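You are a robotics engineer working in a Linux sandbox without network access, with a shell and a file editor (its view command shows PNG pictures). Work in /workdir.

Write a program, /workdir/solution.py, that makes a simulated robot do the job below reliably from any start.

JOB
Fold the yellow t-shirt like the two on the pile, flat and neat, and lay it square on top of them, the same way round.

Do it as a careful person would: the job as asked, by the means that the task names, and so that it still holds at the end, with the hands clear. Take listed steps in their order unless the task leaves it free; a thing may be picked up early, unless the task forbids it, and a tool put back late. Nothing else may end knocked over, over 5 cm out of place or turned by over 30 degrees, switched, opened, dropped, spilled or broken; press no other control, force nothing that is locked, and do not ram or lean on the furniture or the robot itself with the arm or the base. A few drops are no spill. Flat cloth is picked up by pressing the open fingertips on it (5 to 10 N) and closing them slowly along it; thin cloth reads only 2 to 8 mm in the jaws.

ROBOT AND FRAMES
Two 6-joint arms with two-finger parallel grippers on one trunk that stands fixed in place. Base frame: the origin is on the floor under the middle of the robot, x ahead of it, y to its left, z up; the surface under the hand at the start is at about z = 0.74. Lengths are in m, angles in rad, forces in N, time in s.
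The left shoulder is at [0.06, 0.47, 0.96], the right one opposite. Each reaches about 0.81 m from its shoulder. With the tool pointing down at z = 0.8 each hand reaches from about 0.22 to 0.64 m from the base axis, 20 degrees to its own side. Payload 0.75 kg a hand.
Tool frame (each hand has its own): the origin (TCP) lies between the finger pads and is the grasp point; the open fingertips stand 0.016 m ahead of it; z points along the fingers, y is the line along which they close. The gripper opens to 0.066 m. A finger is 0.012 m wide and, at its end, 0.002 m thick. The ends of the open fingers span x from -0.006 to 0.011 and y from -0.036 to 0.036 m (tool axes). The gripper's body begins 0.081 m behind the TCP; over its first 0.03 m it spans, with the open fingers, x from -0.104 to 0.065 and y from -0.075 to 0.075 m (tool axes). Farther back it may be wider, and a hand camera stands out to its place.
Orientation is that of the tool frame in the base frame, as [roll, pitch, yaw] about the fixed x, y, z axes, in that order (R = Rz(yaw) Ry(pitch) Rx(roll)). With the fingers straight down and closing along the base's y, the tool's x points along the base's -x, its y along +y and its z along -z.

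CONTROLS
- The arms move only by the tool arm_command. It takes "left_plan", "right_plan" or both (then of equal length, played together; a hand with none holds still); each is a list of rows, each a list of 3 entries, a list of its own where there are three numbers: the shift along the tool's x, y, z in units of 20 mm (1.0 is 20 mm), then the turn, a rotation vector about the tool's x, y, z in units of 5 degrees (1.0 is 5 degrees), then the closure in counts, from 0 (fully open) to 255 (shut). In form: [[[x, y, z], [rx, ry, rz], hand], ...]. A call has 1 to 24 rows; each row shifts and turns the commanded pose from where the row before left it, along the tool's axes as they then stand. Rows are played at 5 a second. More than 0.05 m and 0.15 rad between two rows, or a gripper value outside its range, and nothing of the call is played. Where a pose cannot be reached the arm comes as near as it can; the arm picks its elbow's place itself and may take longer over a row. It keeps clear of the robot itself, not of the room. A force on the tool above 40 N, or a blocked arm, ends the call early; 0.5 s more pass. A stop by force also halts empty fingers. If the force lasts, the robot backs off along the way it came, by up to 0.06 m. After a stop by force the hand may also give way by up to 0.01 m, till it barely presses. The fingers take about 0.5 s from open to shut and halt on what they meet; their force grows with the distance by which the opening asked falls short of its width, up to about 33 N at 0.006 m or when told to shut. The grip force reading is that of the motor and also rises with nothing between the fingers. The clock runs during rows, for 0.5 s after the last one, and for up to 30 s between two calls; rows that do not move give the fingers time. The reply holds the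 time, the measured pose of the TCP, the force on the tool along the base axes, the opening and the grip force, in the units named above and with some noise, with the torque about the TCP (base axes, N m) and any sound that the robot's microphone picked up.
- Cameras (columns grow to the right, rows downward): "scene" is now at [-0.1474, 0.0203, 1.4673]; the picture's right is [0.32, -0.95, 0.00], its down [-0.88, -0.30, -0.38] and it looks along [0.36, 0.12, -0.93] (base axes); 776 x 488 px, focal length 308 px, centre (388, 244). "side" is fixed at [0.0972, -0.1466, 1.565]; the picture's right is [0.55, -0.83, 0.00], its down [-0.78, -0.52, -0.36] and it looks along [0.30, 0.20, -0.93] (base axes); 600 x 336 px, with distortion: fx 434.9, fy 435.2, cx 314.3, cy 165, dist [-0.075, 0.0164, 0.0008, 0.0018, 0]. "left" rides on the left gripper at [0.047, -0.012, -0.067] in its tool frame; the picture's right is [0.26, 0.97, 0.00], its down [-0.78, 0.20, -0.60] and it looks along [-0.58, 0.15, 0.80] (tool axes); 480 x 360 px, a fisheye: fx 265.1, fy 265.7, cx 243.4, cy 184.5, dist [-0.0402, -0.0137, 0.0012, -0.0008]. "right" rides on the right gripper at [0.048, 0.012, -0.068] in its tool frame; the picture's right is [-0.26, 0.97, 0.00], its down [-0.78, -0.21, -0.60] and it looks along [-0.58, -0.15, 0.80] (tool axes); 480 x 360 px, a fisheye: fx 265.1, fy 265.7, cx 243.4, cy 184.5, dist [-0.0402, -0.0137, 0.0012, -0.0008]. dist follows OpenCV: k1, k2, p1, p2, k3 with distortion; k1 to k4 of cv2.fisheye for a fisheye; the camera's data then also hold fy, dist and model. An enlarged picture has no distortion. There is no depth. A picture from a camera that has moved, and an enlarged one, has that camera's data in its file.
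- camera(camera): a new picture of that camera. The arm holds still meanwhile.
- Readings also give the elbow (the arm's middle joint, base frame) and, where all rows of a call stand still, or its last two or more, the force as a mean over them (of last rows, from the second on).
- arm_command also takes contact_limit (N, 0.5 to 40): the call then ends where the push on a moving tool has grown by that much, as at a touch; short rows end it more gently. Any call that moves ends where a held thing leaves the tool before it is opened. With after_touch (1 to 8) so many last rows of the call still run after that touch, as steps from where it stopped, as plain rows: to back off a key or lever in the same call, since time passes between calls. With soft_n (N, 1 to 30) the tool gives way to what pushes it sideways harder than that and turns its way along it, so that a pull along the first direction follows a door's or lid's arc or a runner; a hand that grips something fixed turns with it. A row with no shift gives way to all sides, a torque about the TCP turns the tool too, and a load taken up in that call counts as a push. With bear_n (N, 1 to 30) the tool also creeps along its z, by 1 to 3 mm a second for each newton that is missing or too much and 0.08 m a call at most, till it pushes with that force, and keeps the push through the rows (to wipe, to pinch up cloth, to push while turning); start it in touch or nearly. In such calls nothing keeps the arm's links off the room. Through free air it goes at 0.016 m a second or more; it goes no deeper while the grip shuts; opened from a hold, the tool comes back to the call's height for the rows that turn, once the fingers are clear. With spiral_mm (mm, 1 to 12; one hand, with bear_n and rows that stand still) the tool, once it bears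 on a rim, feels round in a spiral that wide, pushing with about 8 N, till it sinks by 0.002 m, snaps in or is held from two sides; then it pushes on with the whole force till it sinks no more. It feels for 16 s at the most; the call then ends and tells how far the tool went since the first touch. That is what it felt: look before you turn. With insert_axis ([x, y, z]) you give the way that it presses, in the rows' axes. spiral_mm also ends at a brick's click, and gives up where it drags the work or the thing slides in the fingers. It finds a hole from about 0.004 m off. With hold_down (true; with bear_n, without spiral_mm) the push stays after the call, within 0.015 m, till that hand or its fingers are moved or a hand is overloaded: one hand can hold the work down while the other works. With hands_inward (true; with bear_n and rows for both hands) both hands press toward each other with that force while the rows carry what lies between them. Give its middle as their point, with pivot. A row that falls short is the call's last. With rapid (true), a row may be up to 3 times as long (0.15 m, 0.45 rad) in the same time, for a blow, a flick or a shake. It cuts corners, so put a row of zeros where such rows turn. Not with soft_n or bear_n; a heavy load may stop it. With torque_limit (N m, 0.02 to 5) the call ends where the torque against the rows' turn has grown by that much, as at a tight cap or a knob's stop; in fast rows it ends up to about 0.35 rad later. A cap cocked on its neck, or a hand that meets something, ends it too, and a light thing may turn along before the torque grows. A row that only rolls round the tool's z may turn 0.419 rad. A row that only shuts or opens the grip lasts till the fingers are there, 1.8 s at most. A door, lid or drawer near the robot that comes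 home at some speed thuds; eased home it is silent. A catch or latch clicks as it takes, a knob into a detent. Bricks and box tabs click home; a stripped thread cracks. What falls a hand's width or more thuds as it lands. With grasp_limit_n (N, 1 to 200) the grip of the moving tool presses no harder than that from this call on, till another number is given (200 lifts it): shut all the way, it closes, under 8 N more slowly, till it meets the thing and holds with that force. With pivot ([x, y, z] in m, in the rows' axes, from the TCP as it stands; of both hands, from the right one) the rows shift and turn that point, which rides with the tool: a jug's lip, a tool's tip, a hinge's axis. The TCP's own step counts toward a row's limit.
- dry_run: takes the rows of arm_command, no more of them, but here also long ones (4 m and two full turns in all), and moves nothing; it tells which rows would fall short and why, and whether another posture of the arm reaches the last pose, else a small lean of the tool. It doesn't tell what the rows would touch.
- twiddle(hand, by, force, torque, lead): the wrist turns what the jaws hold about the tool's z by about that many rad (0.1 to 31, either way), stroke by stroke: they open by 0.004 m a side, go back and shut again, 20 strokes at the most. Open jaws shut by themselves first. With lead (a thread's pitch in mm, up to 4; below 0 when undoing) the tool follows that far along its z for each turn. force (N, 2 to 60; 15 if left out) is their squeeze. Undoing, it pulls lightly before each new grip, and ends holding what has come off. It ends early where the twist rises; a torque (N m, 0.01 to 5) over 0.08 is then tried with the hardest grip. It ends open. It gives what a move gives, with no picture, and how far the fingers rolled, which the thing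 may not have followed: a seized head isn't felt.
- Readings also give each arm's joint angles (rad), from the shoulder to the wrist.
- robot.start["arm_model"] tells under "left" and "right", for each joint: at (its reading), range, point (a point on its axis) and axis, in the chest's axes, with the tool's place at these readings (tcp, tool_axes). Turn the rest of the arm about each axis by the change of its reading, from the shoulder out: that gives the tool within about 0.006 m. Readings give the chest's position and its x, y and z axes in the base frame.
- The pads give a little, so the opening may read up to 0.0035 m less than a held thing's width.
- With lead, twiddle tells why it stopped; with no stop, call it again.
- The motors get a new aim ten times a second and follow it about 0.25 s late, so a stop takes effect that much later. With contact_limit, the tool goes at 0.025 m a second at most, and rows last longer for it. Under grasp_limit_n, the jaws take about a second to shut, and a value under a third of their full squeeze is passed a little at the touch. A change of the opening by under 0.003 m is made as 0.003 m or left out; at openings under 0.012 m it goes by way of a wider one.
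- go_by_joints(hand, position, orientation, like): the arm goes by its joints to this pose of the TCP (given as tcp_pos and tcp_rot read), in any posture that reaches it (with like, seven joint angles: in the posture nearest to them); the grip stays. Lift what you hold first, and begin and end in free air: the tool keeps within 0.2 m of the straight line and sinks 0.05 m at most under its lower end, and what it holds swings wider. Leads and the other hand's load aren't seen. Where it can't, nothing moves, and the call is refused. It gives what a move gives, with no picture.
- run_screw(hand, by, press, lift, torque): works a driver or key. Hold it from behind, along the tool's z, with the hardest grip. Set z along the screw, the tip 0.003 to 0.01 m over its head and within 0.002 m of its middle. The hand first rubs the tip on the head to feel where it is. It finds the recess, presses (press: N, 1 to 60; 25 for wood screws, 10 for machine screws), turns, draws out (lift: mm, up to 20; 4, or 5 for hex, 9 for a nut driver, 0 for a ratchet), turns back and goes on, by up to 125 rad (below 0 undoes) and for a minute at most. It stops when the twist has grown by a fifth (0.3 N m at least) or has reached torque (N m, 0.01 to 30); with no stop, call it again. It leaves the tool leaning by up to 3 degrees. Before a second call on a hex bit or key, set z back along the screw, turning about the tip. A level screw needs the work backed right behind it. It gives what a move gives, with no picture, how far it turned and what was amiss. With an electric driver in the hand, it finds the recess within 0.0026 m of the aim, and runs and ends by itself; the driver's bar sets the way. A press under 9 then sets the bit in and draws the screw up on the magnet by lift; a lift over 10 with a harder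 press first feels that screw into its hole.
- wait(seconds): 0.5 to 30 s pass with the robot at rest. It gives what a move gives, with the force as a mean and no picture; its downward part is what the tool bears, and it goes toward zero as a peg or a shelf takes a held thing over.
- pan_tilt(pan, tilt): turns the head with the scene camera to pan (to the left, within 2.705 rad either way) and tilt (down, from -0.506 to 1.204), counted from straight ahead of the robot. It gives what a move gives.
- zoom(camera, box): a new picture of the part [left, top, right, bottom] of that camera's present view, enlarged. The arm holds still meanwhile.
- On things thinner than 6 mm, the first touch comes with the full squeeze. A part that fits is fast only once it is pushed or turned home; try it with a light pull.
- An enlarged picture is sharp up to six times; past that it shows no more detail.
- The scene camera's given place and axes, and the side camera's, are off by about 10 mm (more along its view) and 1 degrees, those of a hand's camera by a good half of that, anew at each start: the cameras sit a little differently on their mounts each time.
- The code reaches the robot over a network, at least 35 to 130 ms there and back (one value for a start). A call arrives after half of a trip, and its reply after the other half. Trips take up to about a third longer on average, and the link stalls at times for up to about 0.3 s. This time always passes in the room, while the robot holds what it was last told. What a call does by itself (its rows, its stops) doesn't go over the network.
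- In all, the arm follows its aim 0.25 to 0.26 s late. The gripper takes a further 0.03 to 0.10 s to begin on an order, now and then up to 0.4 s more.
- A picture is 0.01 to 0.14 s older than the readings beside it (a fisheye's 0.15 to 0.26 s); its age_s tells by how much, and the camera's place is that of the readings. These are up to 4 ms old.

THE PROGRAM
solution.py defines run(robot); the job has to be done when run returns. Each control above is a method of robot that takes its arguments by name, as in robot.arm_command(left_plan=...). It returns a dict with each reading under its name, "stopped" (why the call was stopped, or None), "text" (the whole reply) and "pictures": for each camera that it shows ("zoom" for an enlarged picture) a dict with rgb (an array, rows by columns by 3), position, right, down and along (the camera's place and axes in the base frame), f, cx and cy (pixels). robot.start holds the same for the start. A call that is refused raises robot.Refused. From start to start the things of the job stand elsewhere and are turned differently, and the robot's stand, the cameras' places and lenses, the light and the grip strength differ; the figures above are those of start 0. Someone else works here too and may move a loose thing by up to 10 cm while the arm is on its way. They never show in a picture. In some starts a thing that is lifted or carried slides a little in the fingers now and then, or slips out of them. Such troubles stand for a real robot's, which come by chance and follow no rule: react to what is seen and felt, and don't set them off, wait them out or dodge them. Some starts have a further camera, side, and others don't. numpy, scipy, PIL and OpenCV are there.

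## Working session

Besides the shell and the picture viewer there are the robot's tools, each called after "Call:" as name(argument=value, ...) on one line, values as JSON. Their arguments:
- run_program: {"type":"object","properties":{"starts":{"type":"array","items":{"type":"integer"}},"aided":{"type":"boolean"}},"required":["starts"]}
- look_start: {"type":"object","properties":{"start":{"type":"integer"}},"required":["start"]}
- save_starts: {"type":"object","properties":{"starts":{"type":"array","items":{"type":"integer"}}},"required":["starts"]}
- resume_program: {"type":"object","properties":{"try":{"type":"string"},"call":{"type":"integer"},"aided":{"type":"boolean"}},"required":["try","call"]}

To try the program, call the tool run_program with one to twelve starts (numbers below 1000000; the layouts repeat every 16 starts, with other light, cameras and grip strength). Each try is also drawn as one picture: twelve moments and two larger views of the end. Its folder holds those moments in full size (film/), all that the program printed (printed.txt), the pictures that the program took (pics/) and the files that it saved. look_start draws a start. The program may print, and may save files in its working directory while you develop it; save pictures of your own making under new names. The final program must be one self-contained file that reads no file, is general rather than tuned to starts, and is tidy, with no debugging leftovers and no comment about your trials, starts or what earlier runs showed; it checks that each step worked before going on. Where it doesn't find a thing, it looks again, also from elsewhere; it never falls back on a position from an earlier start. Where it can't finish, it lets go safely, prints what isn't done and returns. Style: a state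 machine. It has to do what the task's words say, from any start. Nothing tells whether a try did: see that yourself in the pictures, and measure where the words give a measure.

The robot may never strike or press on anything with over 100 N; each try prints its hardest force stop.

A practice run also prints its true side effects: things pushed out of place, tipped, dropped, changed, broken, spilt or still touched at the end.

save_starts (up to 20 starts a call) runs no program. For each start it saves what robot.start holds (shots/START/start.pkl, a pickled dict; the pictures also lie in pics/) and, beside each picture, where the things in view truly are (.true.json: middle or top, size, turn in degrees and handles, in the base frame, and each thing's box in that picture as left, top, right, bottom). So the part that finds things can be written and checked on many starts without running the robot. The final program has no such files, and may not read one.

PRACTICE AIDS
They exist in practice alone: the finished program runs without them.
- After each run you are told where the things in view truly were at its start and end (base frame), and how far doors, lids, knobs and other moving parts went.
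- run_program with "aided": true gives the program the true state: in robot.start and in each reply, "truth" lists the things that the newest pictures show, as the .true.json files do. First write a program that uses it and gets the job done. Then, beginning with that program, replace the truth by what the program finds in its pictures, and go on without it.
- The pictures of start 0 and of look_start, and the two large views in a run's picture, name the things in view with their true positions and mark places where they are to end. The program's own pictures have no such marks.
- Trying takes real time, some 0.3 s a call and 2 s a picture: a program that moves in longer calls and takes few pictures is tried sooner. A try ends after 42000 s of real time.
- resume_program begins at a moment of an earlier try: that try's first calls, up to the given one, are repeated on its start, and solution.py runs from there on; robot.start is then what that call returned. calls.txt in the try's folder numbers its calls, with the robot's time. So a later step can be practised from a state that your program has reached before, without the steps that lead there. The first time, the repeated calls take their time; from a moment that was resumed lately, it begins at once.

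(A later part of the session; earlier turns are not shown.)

```bash
cd /workdir; cat dev/src/e_plan.py
```

```text
# ---------------------------------------------------------------- planning

# The hands' way as (v, height) when they lay the shirt open: its body goes down away from the robot,
# then they draw back, which turns the collar out from under it.
LAY_OPEN = [(-0.3, 0.31), (-0.23, 0.25), (0.05, 0.125), (0.03, 0.085), (-0.035, 0.02)]
# Their way as (u, height) when they hold a crease: out to the other crease, and back over what is laid.
TUCK = [(0.06, 0.33), (0.055, 0.291), (-0.094, 0.154), (-0.064, 0.114), (0.004, 0.05), (0.034, 0.032), (0.052, 0.02)]
TUCK_TURN = 4                                   # the first waypoint after the other crease has formed
# Their way as (v, height) over the pile's middle when they hold the strip by its fold.
STACK = [(-0.115, 0.228), (-0.115, 0.193), (-0.113, 0.168), (-0.088, 0.145), (0.042, 0.05), (0.072, 0.028)]
STACK_TOUCH = 2                                 # the first waypoint at which the shirt touches the pile
CREASE_SPAN, CREASE_MIDDLE = 0.325, 0.208       # distance and middle (v) of the two grips on a crease
CREASE_SLACK, FOLD_SLACK = 0.5, 0.3

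# The fingers come down width apart along across, with their middle lead beyond the point meet on
# which they shut. The hand may turn by slack from that; roll lowers the finger on the across side.
# Where they then hold less than least, they try again one step farther into the cloth.
Grip = namedtuple("Grip", "meet across width lead slack roll step least", defaults=(ANY_CLOTH,))
Posture = namedtuple("Posture", "cost place rot")


def edge_grip(edge, out, depth):
    """One finger stays on the cloth while the other sweeps the edge up against it."""
    width = depth + 0.018
    return Grip(edge - out * depth, out, width, width / 2, 0.9, 0.1, -0.005 * out)


def end_grip(end, out, depth):
    """The fingers come down on both sides of something that sticks out."""
    return Grip(end - out * depth, left_of(out), 0.03 + depth, 0.006, 0.9, 0.0, -0.007 * out)


def crease_grip(middle, across, inward):
    """Both fingers come down on the cloth and gather a ridge along the shirt."""
    return Grip(middle, across, 0.042, 0.006, CREASE_SLACK, 0.0, 0.003 * inward)


def fold_grip(middle, along, inward):
    """Both fingers come down on the strip and gather a ridge across it, with the side that is tucked under."""
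    return Grip(middle, along, 0.058, 0.006, FOLD_SLACK, 0.0, 0.004 * inward, FOUR_LAYERS)


def postures_for(hand, grip, pile):
    """The postures in which a hand can make a grip, best first."""
    turn, flip, pitch = (a.ravel() for a in np.meshgrid(
        np.linspace(-grip.slack, grip.slack, 9), [-1, 1], np.arange(0.1, STEEPEST_PITCH + 0.01, 0.1)))
    across = angle_of(grip.across) + turn
    yaw = across + flip * np.pi / 2
    rot = Rotation.from_euler("ZYX", np.column_stack([yaw, np.pi - pitch, -flip * grip.roll]))
    place = grip.meet + grip.lead * heading(across).T
    tip = np.column_stack([place, np.full(len(place), TABLE_Z + grip.width / 2 * np.sin(grip.roll))])
    margin = np.minimum(reach_margin(hand, tip, rot), reach_margin(hand, at(grip.meet, 0.0), rot))
    fingers = [[0, side * grip.width / 2, z] for side in SIDES for z in (0, -0.02)]
    hull = tip[:, None] + np.vstack([HAND_HULL, fingers]) @ rot.as_matrix().transpose(0, 2, 1)
    in_pile = np.minimum(depth_in(pile.corners(0.012), hull), TABLE_Z + PILE_HEIGHT + 0.008 - hull[..., 2])
    away = np.abs(wrap(yaw - azimuth(hand, grip.meet)))
    cost = (turn / grip.slack) ** 2 + 2 * (pitch - 0.3) ** 2 + 0.3 * away + 40 * np.maximum(0.02 - margin, 0)
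    cost += 150 * np.maximum(in_pile.max(1), 0)
    clear = (depth_in_deck(hull) < 0) & (hull[:, :len(HAND_HULL), 2].min(1) > TABLE_Z + 0.008)
    usable = np.flatnonzero((margin > 0.002) & clear & (away < 1.6))
    return [Posture(cost[i], place[i], rot[int(i)]) for i in usable[np.argsort(cost[usable])]]


def cost_of(postures):
    return sum(posture.cost for posture in postures)


def choose_postures(grips, pile):
    """The best postures for a grip by each hand that keep the arms apart; none where there are none."""
    options = [postures_for(hand, grip, pile) for hand, grip in grips.items()]
    for room, choice in itertools.product((0.064, 0.055), sorted(itertools.product(*options), key=cost_of)):
        poses = {hand: (at(posture.place, 0.0), posture.rot) for hand, posture in zip(grips, choice)}
        if hands_gap(*poses.values()) > 0.012 and forearms_gap(poses) > room:
            return dict(zip(grips, choice))
    return {}


def sides_for(along):
    """For each hand, the side of a frame with this direction that lies toward it."""
    return dict(zip(HANDS, SIDES if along[0] > 0 else SIDES[::-1]))


class Spots:
    """Ways in which a frame could lie on the table, to be rated together."""

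    def __init__(self, table, pile, origins, turns):
        self.table, self.pile, self.origin = table, pile, np.atleast_2d(origins)
        self.v = heading(np.atleast_1d(turns)).T
        self.sides = sides_for(self.v.mean(0))
        self.pile_shift = np.zeros(2)
        self.cost = 0.03 * np.abs(wrap(np.atleast_1d(turns), np.pi))

    @classmethod
    def everywhere(cls, table, pile, direction):
        turns = direction + np.radians(np.arange(-50, 51, 5))
        x, y, turn = (a.ravel() for a in np.meshgrid(np.arange(0.2, 0.75, 0.01), np.arange(-0.3, 0.4, 0.01), turns))
        return cls(table, pile, np.column_stack([x, y]), turn)

    def world(self, u, v):
        return self.origin + u * self.v[:, ::-1] * [-1, 1] + v * self.v

    def want(self, margin, enough, weight=1.0):
        """A margin costs a little under enough, and much under zero."""
        self.cost += weight * (np.maximum(enough - margin, 0) + 10 * np.maximum(-margin, 0))

    def on_table(self, u, v, inside=0.0, weight=1.0):
        self.want(depth_in(self.table, self.world(u, v)) - inside, 0.02, weight)

    def off_pile(self, points):
        corners = self.pile.corners(0.015)
        corners = cv2.convexHull(np.float32(np.vstack([corners, corners + self.pile_shift])))[:, 0]
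        self.want(-np.max([depth_in(corners, self.world(u, v)) for u, v in points], 0), 0.02, 2.0)

    def before_deck(self, u, v, room):
        self.want(self.world(u, v)[:, 0] - DECK_X - room, 0.02)

    def in_reach(self, hands, points, weight=1.0):
        """One of the hands is to reach all the points, each given as (u, v, height)."""
        margins = [[best_margin(hand, self.world(u, v), height) for u, v, height in points] for hand in hands]
        self.want(np.min(margins, 1).max(0) - 0.005, 0.04, weight)

    def pinch_margin(self, hand, u, v, turns, slack):
        """The reach to spare for a pinch in which the fingers point within slack of one of these turns from v."""
        way = self.world(u, v) - SHOULDER[hand][:2]
        margins = []
        for turn, pitch in itertools.product(turns, (0.5, STEEPEST_PITCH)):
            yaw = angle_of(self.v.T) + turn
            yaw += np.clip(wrap(angle_of(way.T) - yaw), -slack, slack)
            wrist = way + WRIST[2] * np.sin(pitch) * heading(yaw).T
            height = TABLE_Z - WRIST[2] * np.cos(pitch) - SHOULDER[hand][2]
            margins.append(wrist_range(height) - np.linalg.norm(wrist, axis=1))
        return np.max(margins, 0) - 0.005

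    def best(self):
        index = self.cost.argmin()
        return Frame(self.origin[index], self.v[index])


def laying_margin(frame):
    """The reach that the hands have to spare when they lay the shirt on a pile with this frame."""
    return min(best_margin(hand, frame.world([side * 0.06, v]), PILE_HEIGHT + height) - 0.004
               for hand, side in sides_for(frame.v).items() for v, height in STACK)


def fetching_shift(table, pile):
    """The shortest slide along the pile's cross axis that brings it well within the reach of both hands."""
    if laying_margin(pile.frame) > 0.004:
        return np.zeros(2)
    for enough, way in itertools.product((0.03, 0.01), sorted(np.arange(-0.3, 0.3, 0.005), key=abs)):
        shift = way * pile.frame.u
        on_table = depth_in(table, pile.corners() + shift).min() > -0.02
        if on_table and laying_margin(Frame(pile.frame.origin + shift, pile.frame.v)) > enough:
            return shift
    raise StepFailed("the pile cannot be brought within the reach of both hands")


def strip_spot(table, pile, side, collar_hand, hem_hand):
    """Where the shirt is to lie with its sides tucked under, its collar away from the robot."""
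    spots = Spots.everywhere(table, pile, np.pi)
    spots.pile_shift = fetching_shift(table, pile)
    for edge in SIDES:
        spots.on_table(edge * (CREASE + 0.02), 0.0, 0.005)
        spots.on_table(edge * CREASE, LENGTH, -0.01)
        spots.off_pile([(edge * (CREASE + 0.04), v) for v in np.linspace(0.0, LENGTH, 8)])
        spots.before_deck(edge * CREASE, LENGTH, 0.065)
    for hand, end in ((collar_hand, -1), (hem_hand, 1)):
        v = CREASE_MIDDLE + end * (CREASE_SPAN / 2 + 0.015)
        spots.in_reach([hand], [(side * u, v, height) for u, height in TUCK])
    for hand, edge in spots.sides.items():
        spots.want(spots.pinch_margin(hand, edge * 0.06, HALF_LENGTH, [-edge * np.pi / 2], FOLD_SLACK), 0.03)
        spots.off_pile([(edge * (CREASE + 0.06), HALF_LENGTH)])
    return spots.best(), spots.cost.min()


def hem_spot(table, pile):
    """Where the shirt is to lie, its collar away from the robot, when it is laid down from its hem."""
    spots = Spots.everywhere(table, pile, np.pi)
    for hand, side in spots.sides.items():
        spots.on_table(side * SHOULDER_END[0], SHOULDER_END[1], 0.01)
        spots.on_table(side * HALF_WIDTH, LENGTH, 0.015)
        spots.off_pile([(side * SLEEVE_END[0], SLEEVE_END[1])]
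                       + [(side * u, v) for u in (0.05, HALF_WIDTH) for v in np.linspace(0.05, LENGTH, 7)])
        spots.before_deck(side * CREASE, 0.0, 0.06)
        spots.before_deck(side * HALF_WIDTH, LENGTH, 0.07)
        spots.in_reach([hand], [(side * HEM_GRIP, 0.0, 0.39), (side * HEM_GRIP, LENGTH - 0.025, 0.015)])
    return spots.best()


def opening_spot(table, pile, span):
    """Where two hands, span apart, are to end when they lay the shirt away from the robot."""
    spots = Spots.everywhere(table, pile, 0.0)
    spots.cost += 0.3 * np.abs(spots.origin[:, 0] - 0.53)
    spots.cost += 0.1 * np.abs(spots.origin[:, 1] + 0.1 * np.sign(pile.frame.origin[1]))
    for hand, side in spots.sides.items():
        spots.on_table(side * span / 2, 0.0, 0.01)
        spots.on_table(side * HALF_WIDTH, -0.24, 0.0, 0.3)
        spots.off_pile([(side * (span / 2 + 0.04), 0.0)]
                       + [(side * u, v) for u in (0.05, HALF_WIDTH) for v in np.linspace(-0.26, 0.03, 6)])
        spots.before_deck(side * HALF_WIDTH, -0.29, 0.02)
        spots.in_reach([hand], [(side * span / 2, 0.0, 0.02), (side * span / 2, -0.31, 0.3)])
    creases = [np.min([spots.pinch_margin(hand, side * CREASE, v, [0.0], CREASE_SLACK) for hand, v in zip(hands, (0.055, -0.17))], 0)
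               for side, hands in itertools.product(SIDES, (HANDS, HANDS[::-1]))]
    spots.want(np.max(creases, 0) - 0.01, 0.03)
    return spots.best()
```

```bash
cd /workdir; sed -n 1,280p dev/src/f_machine.py
```

```text
# ---------------------------------------------------------------- the job

PARKED = {"left": Waypoint(at([0.24, 0.5], 0.27), tool_rotation(-0.7, 0.3)),
          "right": Waypoint(at([0.24, -0.5], 0.27), tool_rotation(0.7, 0.3))}
HEAD_POSES = ((0.0, 0.85), (0.0, 1.0), (-0.25, 0.9), (0.25, 0.9))
PRESS = 0.011                                   # how far under the table a pinching hand aims
SLEEVE_SPAN = 0.39
HELD_WIDTHS = np.array([0.124, 0.134])          # from each hand on one crease to the other crease
STRIP_LIMITS = (0.055, 0.092)                   # between which a good strip's edges lie from its middle
TOE_IN = Rotation.from_rotvec([0, -0.4, 0])     # pitching the hands inward keeps the tucked sides from swinging out
SIZE_TOLERANCE, STICKING_TOLERANCE = 0.025, 0.015
MOST_FAILURES, MOST_OPENINGS, MOST_TUCKS, MOST_PUSHES = 8, 8, 3, 3


def letting_go(tip, way, sweep=0.025, opening=0.022):
    """Waypoints that open the fingers a little, stroke the pinched edge flat along way, and rise."""
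    return [Waypoint(tip + np.r_[way * sweep * share, rise], None, opening)
            for share, rise in ((0.15, 0.0), (0.45, 0.0), (0.8, 0.0), (1.0, 0.01), (1.0, 0.04), (1.0, 0.08))]


class Folder:
    """The state machine: each state is a method that returns the next one."""

    def __init__(self, robot):
        self.robot = robot
        self.arms = Arms(robot)
        self.head_poses = itertools.cycle(HEAD_POSES)
        self.overview = self.correction = self.table = None
        self.pile = self.home = None            # the pile, and where it stood before it was slid
        self.shirt = self.frame = self.collar = None
        self.spot = self.span = self.side = self.rots = None    # how the hands lay what they hold
        self.lookout = self.assess              # the state that looks again after a failure
        self.failures = self.openings = self.tucks = self.pushes = 0
        self.stacked, self.undone = False, "the shirt is not folded"

    # ------------------------------------------------------------ looking

    def zoom(self, corners):
        """An enlarged picture that holds these points."""
        view = View(self.overview, self.correction)
        pixels = view.pixel(corners)
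        limit = np.array(view.rgb.shape[1::-1]) - 1
        box = np.r_[np.clip(pixels.min(0), 0, limit - 20), np.clip(pixels.max(0), 20, limit)]
        picture = self.robot.zoom(camera="scene", box=[int(edge) for edge in box])["pictures"]["zoom"]
        return View(picture, self.correction)

    def zoom_on(self, centre, half, height=0.0):
        return self.zoom([at(centre + half * np.array([i, j]), height) for i in (-1, 1) for j in (-1, 1)])

    def zoom_on_table(self):
        return self.zoom([at([x, y], 0.0) for x, y in ((0.35, 0.66), (0.35, -0.66), (0.12, 0.0), (1.0, 0.0))])

    def park(self, hands=HANDS, opening=0.032):
        routes = {}
        for hand in hands:
            tip = self.arms.aim[hand].tip
            routes[hand] = [Waypoint(at(tip, max(tip[2] - TABLE_Z, 0.1))), PARKED[hand]._replace(opening=opening)]
        self.arms.move(routes)

    def pile_in(self, wide):
        rough = find_pile(wide, [0.5, 0.0], 0.65, 0.003)
        return rough and find_pile(self.zoom_on(rough.frame.origin, 0.16, 0.03), rough.frame.origin, 0.17, 0.00125)

    def see_pile(self, wide):
        pile = self.pile_in(wide)
        if not pile:
            raise NotFound("the pile is not in view")
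        self.pile = pile

    def look(self, height=0.004):
        """Takes the hands out of the way and finds the shirt anew."""
        self.park()
        wide = self.zoom_on_table()
        outline = Shirt(Plan(wide, [0.5, 0.0], 0.65, 0.004, height)).outline
        centre, half = (outline.min(0) + outline.max(0)) / 2, np.ptp(outline, axis=0).max() / 2 + 0.05
        self.shirt = Shirt(Plan(self.zoom_on(centre, half - 0.02, height), centre, half, 0.00125, height))
        show(self)  #D
        return wide

    def see_packet(self):
        """The folded shirt as it lies on the pile."""
        self.look(PILE_HEIGHT + PACKET_HEIGHT / 2)
        return Box(true_outline(self.shirt.plan, self.shirt.outline, PACKET_HEIGHT), self.pile.frame.v)

    def sight_fingertips(self, wide, clearance, x, half):
        """Shows both shut hands to the camera against bare table, near x and half to each side."""
        middles = np.array([[x + dx, y] for dx in np.arange(0, 0.11, 0.02) for y in (0.03, 0.07, -0.02, -0.07, -0.12)])
        tips = np.array([[at(middle + [0, side * half], 0.12) for side in SIDES] for middle in middles])
        bare = np.minimum(clearance(wide.place(wide.pixel(tips), 0.0)).min(1), 0.06)
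        reach = np.min([best_margin(hand, tips[:, i, :2], 0.0) for i, hand in enumerate(HANDS)], 0)
        tips = tips[(bare + np.minimum(reach - 0.02, 0) * 10).argmax()]
        self.arms.move({hand: [Waypoint(tip, tool_rotation(-side * 1.25, 0.6), 0.0)]
                        for hand, side, tip in zip(HANDS, SIDES, tips)})
        view = self.zoom_on(tips.mean(0)[:2], half + 0.1, 0.12)
        pixels = {hand: find_fingertip(view, self.arms.measured(hand)) for hand in HANDS}
        return [(hand, self.arms.measured(hand).tip, view.picture, pixel)
                for hand, pixel in pixels.items() if pixel is not None]

    # ------------------------------------------------------------ handling

    def for_both(self, grips):
        """Two grips, each given to the hand that is better placed for it."""
        choices = [dict(zip(HANDS, order)) for order in (grips, grips[::-1])]
        choices = [c for c in choices if (c["left"].meet - c["right"].meet)[1] > -0.03]
        rated = [(choose_postures(choice, self.pile), choice) for choice in choices]
        rated = [(cost_of(postures.values()), choice) for postures, choice in rated if postures]
        if not rated:
            raise StepFailed("the shirt lies out of reach")
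        return min(rated, key=lambda item: item[0])[1]

    def pinch(self, grips):
        """Pinches up the cloth, after a last look that it still lies there."""
        chosen = choose_postures(grips, self.pile)
        if not chosen:
            raise StepFailed("the shirt lies out of reach")
        log("   pinch", *[f"{h} meet {grips[h].meet} place {p.place} cost {p.cost:.2f} fingers {p.rot.apply(UP)} y {p.rot.apply([0, 1, 0])}" for h, p in chosen.items()])  #D
        self.arms.move({hand: [Waypoint(at(place, 0.09), rot, grips[hand].width), Waypoint(at(place, 0.045), rot)]
                        for hand, (_, place, rot) in chosen.items()})
        centre, half = self.shirt.plan.centre, self.shirt.plan.count * self.shirt.plan.cell
        if self.shirt.has_moved(Plan(self.zoom_on(centre, half), centre, half, 0.002, 0.004)):
            raise StepFailed("the shirt was moved")
        drift = {hand: 0.7 * self.arms.lag(hand)[:2] for hand in grips}
        for retry in range(3):
            shifts = {hand: retry * grip.step - drift[hand] for hand, grip in grips.items()
                      if not self.arms.holds(hand, grip.least)}
            if shifts and retry:
                log("   RETRY", list(shifts))  #D
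                self.arms.move({hand: [Waypoint(None, None, grips[hand].width)] for hand in shifts})
            if shifts:
                self.gather({hand: grips[hand]._replace(meet=grips[hand].meet + shift) for hand, shift in shifts.items()},
                            {hand: chosen[hand].place + shift for hand, shift in shifts.items()}, PRESS + 0.002 * retry)
        self.check_hold()

    def gather(self, grips, places, press):
        """Sets the open fingertips down on places and shuts them, more lightly where the force gets too high."""
        self.arms.move({hand: [Waypoint(at(places[hand], grip.width / 2 * np.sin(grip.roll) + rise))
                               for rise in (0.016, 0.005, -0.002)] for hand, grip in grips.items()})
        for share in (1.0, 0.7, 0.3):
            try:
                return self.arms.move({hand: self.shutting(hand, grip.meet, grip.roll, share * press)
                                       for hand, grip in grips.items()})
            except StepFailed:
                continue
        raise StepFailed("the fingers could not be shut")

    def shutting(self, hand, meet, roll, press):
        """Waypoints that press the fingertips down, shut them along the table toward meet, and rise."""
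        start, _, opening = self.arms.aim[hand]
        low = self.arms.height(hand) - press
        sinking = opening / 2 * np.sin(roll) - 0.003
        return ([Waypoint(at(start, low))] * 3
                + [Waypoint(at(start[:2] + (meet - start[:2]) * share, low - sinking * share), None, opening * (1 - share))
                   for share in (0.2, 0.4, 0.6, 0.8, 1.0)]
                + [Waypoint(at(meet, 0.03))])

    def check_hold(self):
        for hand in HANDS:
            if not self.arms.holds(hand):
                raise StepFailed(f"the {hand} hand holds no cloth")

    def lift(self, height):
        self.arms.move({hand: [Waypoint(at(self.arms.aim[hand].tip, height))] for hand in HANDS})

    def let_go(self, ways, **how):
        self.arms.move({hand: letting_go(self.arms.aim[hand].tip, way, **how) for hand, way in ways.items()})

    def carry(self, path, hands=HANDS):
        """The hands, their span apart across the spot's axis, go through (v, height) along it."""
        spot, routes = self.spot, {}
        for (hand, side), own in zip(sides_for(spot.v).items(), SIDES):
            rot = tool_rotation(angle_of(-side * spot.u) + own * 0.17, 0.35)
            routes[hand] = [Waypoint(at(spot.world([side * self.span / 2, v]), height), rot) for v, height in path]
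        self.arms.move({hand: routes[hand] for hand in hands})

    def along_crease(self, path, speed=0.24):
        """The hands at the crease's ends go through (u, height), each given for both or for each of them."""
        routes = {}
        for i, (hand, end) in enumerate(zip(self.rots, (-1, 1))):
            v = CREASE_MIDDLE + end * self.span / 2
            own = [[np.broadcast_to(value, 2)[i] for value in point] for point in path]
            routes[hand] = [Waypoint(at(self.spot.world([self.side * u, v]), height), self.rots[hand]) for u, height in own]
        self.arms.move(routes, speed)
        self.check_hold()

    def hold_fold(self, frame, path, speed=0.24, slope=0.0):
        """The hands at the fold go through (v, height) in a frame; slope is how much too high the left one runs."""
        turn = Rotation.from_rotvec(UP * wrap(angle_of(frame.v) - angle_of(self.frame.v)))
        routes = {}
        for (hand, side), own in zip(sides_for(frame.v).items(), SIDES):
            tips = [at(frame.world([side * self.span / 2, v]), height - own * slope / 2) for v, height in path]
            routes[hand] = [Waypoint(tip, swung(hand, tip, turn * self.rots[hand])) for tip in tips]
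        self.arms.move(routes, speed)

    def push_pile(self, goal):
        """Slides the pile sideways to a goal frame with the open fingertips of the nearer hand, low on its side."""
        frame = self.pile.frame
        side = np.sign(frame.local(goal.origin)[0])
        hand = min(HANDS, key=lambda hand: np.linalg.norm(frame.origin - SHOULDER[hand][:2]))

        def beside(frame, gap, height):
            return at(frame.world([-side * (self.pile.size[0] / 2 + 0.004 + gap), 0.0]), height)

        ahead = azimuth(hand, beside(frame, 0.0, 0.0))
        halfway = tool_rotation(ahead + wrap(angle_of(side * frame.u) - ahead) / 2, 0.5)
        first, last = (tool_rotation(angle_of(side * each.u), 0.5) for each in (frame, goal))
        self.pushes += 1
        self.arms.move({hand: [Waypoint(beside(frame, 0.05, 0.2), halfway, 0.06), Waypoint(beside(frame, 0.05, 0.11), first),
                               Waypoint(beside(frame, 0.05, 0.02))]})
        self.arms.move({hand: [Waypoint(beside(frame, 0.04, 0.007))] + [Waypoint(beside(goal, 0.0, 0.007), last)] * 2}, 0.08)
        self.arms.move({hand: [Waypoint(beside(goal, 0.04, 0.025)), Waypoint(beside(goal, 0.05, 0.11)),
                               Waypoint(beside(goal, 0.05, 0.2), halfway)]})
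        self.pile.frame = goal

    # ------------------------------------------------------------ states: opening the shirt

    def survey(self):
        """Finds the table, then sets the camera right by where it sees the fingertips."""
        pan, tilt = next(self.head_poses)
        self.robot.pan_tilt(pan=pan, tilt=tilt)
        self.park(opening=0.0)
        self.overview = self.robot.camera(camera="scene")["pictures"]["scene"]
        self.correction = np.zeros(6)
        wide = self.zoom_on_table()
        plan = Plan(wide, [0.5, 0.0], 0.65, 0.004, 0.0)
        table = find_table(plan)
        if table is None:
            raise NotFound("the table is not in view")
        room = plan.cell * ndimage.distance_transform_edt(plan.fill(table) & (yellow_mask(plan) + blue_mask(plan) == 0))
        sightings = []
        for x, half in ((0.52, 0.11), (0.36, 0.13), (0.45, 0.09), (0.3, 0.1)):
            sightings += self.sight_fingertips(wide, lambda xy: plan.read(room, xy), x, half)
            solution = solve_camera(sightings)
            if solution:
                self.correction, offsets = solution
                self.arms.shift_readings(offsets)
                corners = wide.pixel([at(corner, 0.0) for corner in table])
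                self.table = View(wide.picture, self.correction).place(corners, 0.0)
                return self.lookout
        raise NotFound("the fingertips were not seen clearly")

    def assess(self):
        """Sees whether the shirt lies open and face up, with its hem and collar free."""
        self.see_pile(self.look())
        hem = self.shirt.match(HEM_PATTERN)
        log(f"   hem {hem.score:.2f} area {self.shirt.area:.3f} print", self.shirt.shows_print, "frame", hem.frame.origin, hem.frame.v)  #D
        self.frame = hem.frame if hem.score > 0.7 and self.shirt.area > 0.048 else None
        if self.frame:
            collar = self.shirt.collar(hem.frame)
            log(f"   collar {collar.score:.4f} at", hem.frame.local(collar.frame.origin), collar.frame.v)  #D
            self.collar, self.side = collar.frame, np.sign(hem.frame.local(self.pile.frame.origin)[0])
            if collar.score > 0.005 and self.shirt.shows_print and self.shirt.area > 0.06:
                return self.hang_by_crease
        return self.choose_opening

    def choose_opening(self):
        """Chooses where to take a shirt that does not lie open."""
        self.openings += 1
        if self.openings > MOST_OPENINGS:
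            self.undone = "the shirt could not be spread flat, so it is not folded"
            return self.finish
        if self.frame and not self.shirt.shows_print:
            return self.hang_by_hem
        self.frame, score = self.shirt.match(UPPER_PATTERN)
        log(f"   upper {score:.2f}")  #D
        return self.hang_by_sleeves if score > 0.53 and self.shirt.area > 0.05 else self.open_heap

    def open_heap(self):
        """Takes the shirt by its two far ends; of the nearer one, which is seen better, it takes less."""
        ends = zip(self.shirt.far_ends(), (0.01, 0.015))
        self.pinch(self.for_both([end_grip(end, out, depth) for (end, out), depth in ends]))
        return self.spread

    def hang_by_sleeves(self):
        """Takes the shirt by the ends of its sleeves."""
        ends = [self.shirt.sleeve_end(self.frame, side) for side in SIDES]
        self.pinch(self.for_both([edge_grip(end, self.shirt.way_out(end), 0.022) for end in ends]))
        return self.spread

    def spread(self):
        """Draws the hands apart in the air till the shirt has fallen open or is taut."""
```

```bash
cd /workdir; sed -n 280,530p dev/src/f_machine.py
```

```text
        """Draws the hands apart in the air till the shirt has fallen open or is taut."""
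        self.spot = opening_spot(self.table, self.pile, SLEEVE_SPAN)
        log("   spot", self.spot.origin, self.spot.v)  #D
        self.span = np.clip(self.arms.span(), 0.24, SLEEVE_SPAN)
        self.lift(0.13)
        self.carry([(-0.25, 0.3), (-0.25, 0.34)])
        while self.span < SLEEVE_SPAN and self.arms.span() > self.span - 0.02:
            self.span = min(self.span + 0.03, SLEEVE_SPAN)
            self.carry([(-0.25, 0.34)])
        keep(self.zoom_on(self.spot.world([0, -0.25]), 0.25, 0.25).rgb, "hang"); log("   span", self.arms.span(), self.span)  #D
        self.check_hold()
        if self.arms.span() < self.span - 0.02:
            self.span = self.arms.span() - 0.04
        return self.lay_open if self.span > SLEEVE_SPAN - 0.07 else self.recover

    def lay_open(self):
        """Lays the hanging shirt on its back, its collar away from the robot."""
        self.carry(LAY_OPEN)
        self.let_go({"left": self.spot.u, "right": -self.spot.u})
        return self.assess

    def hang_by_hem(self):
        """Hangs the shirt from the corners of its hem, so that its top unfolds, and lays it down again."""
        frame = self.frame
        self.pinch(self.for_both([edge_grip(frame.world([side * HEM_GRIP, LENGTH]), frame.v, 0.022) for side in SIDES]))
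        self.spot, self.span = hem_spot(self.table, self.pile), self.arms.span() + 0.004
        log("   spot", self.spot.origin, self.spot.v, self.span)  #D
        self.lift(0.1)
        self.carry([(0.2, 0.3), (0.12, 0.42)])
        keep(self.zoom_on(self.spot.world([0, 0.15]), 0.25, 0.25).rgb, "hang")  #D
        self.check_hold()
        self.carry([(-0.02, 0.41), (-0.02, 0.38), (0.035, 0.33), (LENGTH - 0.05, 0.04), (LENGTH - 0.02, 0.015)])
        self.let_go({hand: self.spot.v for hand in HANDS})
        return self.assess

    # ------------------------------------------------------------ states: folding the sides under

    def crease_grips(self, side, collar_hand, hem_hand):
        grips = {}
        for hand, frame, end, station in ((collar_hand, self.collar, -1, 0.06), (hem_hand, self.frame, 1, LENGTH - 0.04)):
            u = side * np.clip(self.shirt.side_edge(frame, side, station, station)[0] - 0.014, 0.055, CREASE)
            place = frame.world([u, self.shirt.end_edge(frame, end, u) - end * 0.023])
            grips[hand] = crease_grip(place, -side * frame.u, -end * frame.v)
        return grips

    def hang_by_crease(self):
        """Takes the shirt at both ends of the line along which one side is to be folded under."""
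        options = []
        for side, hands in itertools.product(SIDES, (HANDS, HANDS[::-1])):
            grips = self.crease_grips(side, *hands)
            postures = choose_postures(grips, self.pile)
            if postures and (grips["left"].meet - grips["right"].meet)[1] > -0.1:
                spot, cost = strip_spot(self.table, self.pile, side, *hands)
                log("   option", side, hands[0], f"{cost_of(postures.values()):.2f} {cost:.2f}", spot.origin, spot.v)  #D
                if spot.v @ self.frame.v > 0:
                    options.append((cost_of(postures.values()) + 10 * cost + 3 * (side != self.side), side, grips, spot))
        if not options:
            return self.choose_opening
        _, self.side, grips, self.spot = min(options, key=lambda option: option[0])
        self.pinch(grips)
        turn = Rotation.from_rotvec(UP * wrap(angle_of(self.spot.v) - angle_of(self.frame.v)))
        self.rots = {hand: turn * self.arms.aim[hand].rot for hand in grips}
        return self.stretch_crease

    def stretch_crease(self):
        """Lets the shirt hang from the crease and draws that taut."""
        self.lookout, self.span = self.assess, CREASE_SPAN
        self.lift(0.08)
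        self.along_crease([(0.04, 0.2), TUCK[0]])
        while self.arms.span() > self.span - 0.014 and self.span < LENGTH - 0.02:
            self.span += 0.014
            self.along_crease(TUCK[:1])
        log("   span", self.arms.span(), "asked", self.span)  #D
        return self.tuck_sides

    def excess_widths(self):
        """By how much the strip is too wide at each of the hands that hold its crease."""
        centre = self.spot.world([0.0, LENGTH / 2])
        plan = Plan(self.zoom_on(centre, 0.22), centre, 0.26, 0.002, 0.006)
        tips = self.spot.local([self.arms.measured(hand).tip for hand in self.rots])
        fold = far_fold(plan, self.spot, -self.side, tips[:, 1])
        keep(plan.rgb, "held"); log("   held", tips[:, 0], fold, fold is None or self.side * (tips[:, 0] - fold))  #D
        return np.zeros(2) if fold is None else self.side * (tips[:, 0] - fold) - HELD_WIDTHS

    def tuck_sides(self):
        """Lays the far side down, the body over it and the held side under the body, till the width is right."""
        less = np.array([-0.007, 0.0])
        for tries_left in (2, 1, 0):
            self.along_crease([(u, height - less) for u, height in TUCK[1:TUCK_TURN]]
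                              + [(u - less, height) for u, height in TUCK[TUCK_TURN:]], 0.18)
            excess = self.excess_widths()
            if np.abs(excess).max() < 0.013 or not tries_left:
                break
            less = np.clip(less + 0.7 * excess, -0.03, 0.025)
            self.along_crease([(0.0, 0.17), TUCK[0], TUCK[0]])
        self.lookout, self.tucks = self.check_strip, self.tucks + 1
        self.let_go({hand: unit(end * self.spot.v + 1.5 * self.side * self.spot.u) for hand, end in zip(self.rots, (-1, 1))})
        return self.check_strip

    def check_strip(self):
        """Measures the strip; a crooked one is tucked anew from its other side."""
        self.see_pile(self.look(0.008))
        box = Box(self.shirt.outline, self.spot.v)
        self.frame = Frame(box.frame.world([0.0, box.frame.local(box.outline)[:, 1].min()]), box.frame.v)
        collar = self.shirt.collar(self.frame)
        edges = np.array([self.shirt.side_edge(self.frame, side, 0.06, LENGTH - 0.04) for side in SIDES])
        log("   strip", box.size, self.frame.origin, self.frame.v, "ends", *[f"{self.shirt.end_edge(self.frame, e, 0.0):.3f}" for e in (-1, 1)])  #D
        for edge in edges: log("   edge", (1000 * edge[::3]).round())  #D
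        log("   strip collar", collar.score, self.frame.local(collar.frame.origin), "print", self.frame.local(self.shirt.print_centre))  #D
        if box.size[1] < LENGTH - 0.05 or box.size[0] > 2 * HALF_WIDTH - 0.05 or not self.shirt.shows_print:
            self.lookout = self.assess
            return self.assess
        bumps = max(np.abs(from_line(edge) + 0.002).max() for edge in edges)
        off_middle = abs(self.frame.local(collar.frame.origin)[0])
        log(f"   bumps {bumps:.3f} off middle {off_middle:.3f}")  #D
        is_good = STRIP_LIMITS[0] < edges.min() and edges.max() < STRIP_LIMITS[1] and bumps < 0.011 and off_middle < 0.02
        if not is_good and self.tucks < MOST_TUCKS:
            self.collar, self.side = self.frame, -self.side
            return self.hang_by_crease
        return self.fetch_pile if fetching_shift(self.table, self.pile).any() else self.take_strip

    # ------------------------------------------------------------ states: stacking

    def fetch_pile(self):
        """Slides the pile to where both hands reach over it."""
        if self.pushes >= MOST_PUSHES:
            self.undone = "the pile could not be brought within reach, so the shirt is not on it"
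            return self.finish
        self.home = self.home or self.pile.frame
        self.push_pile(Frame(self.pile.frame.origin + fetching_shift(self.table, self.pile), self.pile.frame.v))
        return self.check_strip

    def take_strip(self):
        """Takes the strip by both sides at half its length."""
        frame, grips = self.frame, {}
        for hand, side in sides_for(frame.v).items():
            edge = self.shirt.side_edge(frame, side, HALF_LENGTH - 0.01, HALF_LENGTH + 0.01).mean()
            grips[hand] = fold_grip(frame.world([side * (edge - 0.023), HALF_LENGTH]), frame.v, -side * frame.u)
        self.pinch(grips)
        self.span = np.linalg.norm(grips["left"].meet - grips["right"].meet) + 0.012
        self.rots = {hand: self.arms.aim[hand].rot * TOE_IN for hand in HANDS}
        return self.lay_on_pile

    def lay_on_pile(self):
        """Lifts the strip, so that it hangs folded in half, and lays it on the pile, collar first."""
        self.lookout = self.assess
        self.hold_fold(self.frame, [(HALF_LENGTH, 0.15), (HALF_LENGTH, 0.27)])
        keep(self.zoom_on(self.frame.world([0, .2]), 0.14, 0.17).rgb, "packet")  #D
        seen = self.pile_in(self.zoom_on_table())
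        if seen and np.abs(seen.size - self.pile.size).max() < 0.01 and seen.frame.v @ self.pile.frame.v > 0.8:
            log("   pile again", seen.frame.origin - self.pile.frame.origin)  #D
            if np.linalg.norm(seen.frame.origin - self.pile.frame.origin) > 0.015:
                self.pile = seen
        pile, path = self.pile.frame, [(v, PILE_HEIGHT + height) for v, height in STACK]
        self.hold_fold(pile, path[:STACK_TOUCH])
        keep(self.zoom_on(pile.origin, 0.16, 0.15).rgb, "over"); dump("over", (self.zoom_on(pile.origin, 0.18, 0.1).picture, {h: tuple(self.arms.measured(h)) for h in HANDS}))  #D
        self.check_hold()
        try:
            self.hold_fold(pile, path[STACK_TOUCH:], 0.15, self.arms.height("left") - self.arms.height("right"))
        except StepFailed:
            if min(map(self.arms.height, HANDS)) > PILE_HEIGHT + 0.07:
                raise
        keep(self.zoom_on(pile.origin, 0.15, 0.06).rgb, "laid")  #D
        self.lookout = self.check_pile
        self.let_go({hand: side * pile.u for hand, side in sides_for(pile.v).items()}, sweep=0.045, opening=0.03)
        return self.check_pile

    def check_pile(self):
        """Measures the folded shirt against the pile."""
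        packet, pile = self.see_packet(), self.pile
        low, high = extent_of(packet.outline, pile.frame) - extent_of(pile.outline, pile.frame)
        sticking_out = -depth_in(packet.corners(), packet.outline).min()
        log("   result size", high - low, "low", low, "high", high, "turn", np.degrees(wrap(angle_of(packet.frame.v) - angle_of(pile.frame.v))).round(), f"out {sticking_out:.3f}")  #D
        log_packet(self)  #D
        self.stacked, self.undone = True, None
        if np.abs([low, high, high - low]).max() > SIZE_TOLERANCE:
            self.undone = "the folded shirt does not lie square on the pile"
        if sticking_out > STICKING_TOLERANCE or not self.shirt.shows_print:
            self.undone = "the shirt on the pile is not folded neatly"
        return self.finish

    def finish(self):
        """Takes the hands away, once the pile stands where it stood."""
        self.lookout = self.finish
        if self.home:
            self.pushes = 0
            return self.return_pile
        self.park()
        return None

    def return_pile(self):
        """Slides the pile back, and again while it is seen beside its place."""
        home, self.home = self.home, None
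        self.push_pile(home)
        if self.stacked:
            self.pile.frame = self.see_packet().frame
        else:
            self.see_pile(self.look())
        across, along = np.abs(self.pile.frame.local(home.origin))
        log("   home", self.pile.frame.local(home.origin), np.degrees(wrap(angle_of(home.v) - angle_of(self.pile.frame.v))))  #D
        if across > max(0.025, along) and self.pushes < MOST_PUSHES:
            self.home = home
            return self.return_pile
        if np.hypot(across, along) > 0.05:
            self.undone = self.undone or "the pile is not back in its place"
        return self.finish

    # ------------------------------------------------------------ states: when a step has failed

    def recover(self):
        """Lays down slack what hangs from the hands, drawn out over the table, and lets go."""
        hanging = [hand for hand in HANDS if self.arms.holds(hand) and self.arms.height(hand) > 0.1]
        if hanging and self.pile:
            self.spot = opening_spot(self.table, self.pile, SLEEVE_SPAN)
            if len(hanging) == 2:
                self.span = self.arms.span() - 0.04
            else:
                self.park([hand for hand in HANDS if hand not in hanging])
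                self.span = -0.15
                self.carry([(-0.1, 0.36)], hanging)
                self.span = SLEEVE_SPAN
            self.carry([(-0.27, 0.32), (-0.22, 0.2), (-0.06, 0.025)][-1 if len(hanging) == 1 else 0:], hanging)
        return self.release

    def release(self):
        """Opens both hands, takes them up and apart, and looks again unless too much has failed."""
        self.arms.move({hand: [Waypoint(None, None, 0.032), Waypoint(self.arms.aim[hand].tip + [0.0, 0.025 * side, 0.03])]
                        for hand, side in zip(HANDS, SIDES)})
        if self.failures >= MOST_FAILURES:
            return self.finish
        return self.lookout if self.table is not None else self.survey

    def run(self):
        state = self.survey
        state = getattr(self, 'first', state)  #D
        while state and self.failures < MOST_FAILURES + 3:
            try:
                checkpoint(self, state)  #D
                state = state()
            except (StepFailed, self.robot.Refused) as failure:
                log("   FAILED", failure)  #D
                print(f"{state.__name__} failed: {failure}")
                self.failures += 1
                if isinstance(failure, NotFound):
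                    self.table = None
                state = self.release if state == self.recover else self.recover
        print(f"Not done: {self.undone}." if self.undone else "The shirt lies folded on the pile.")


def run(robot):
    Folder(robot).run()
```

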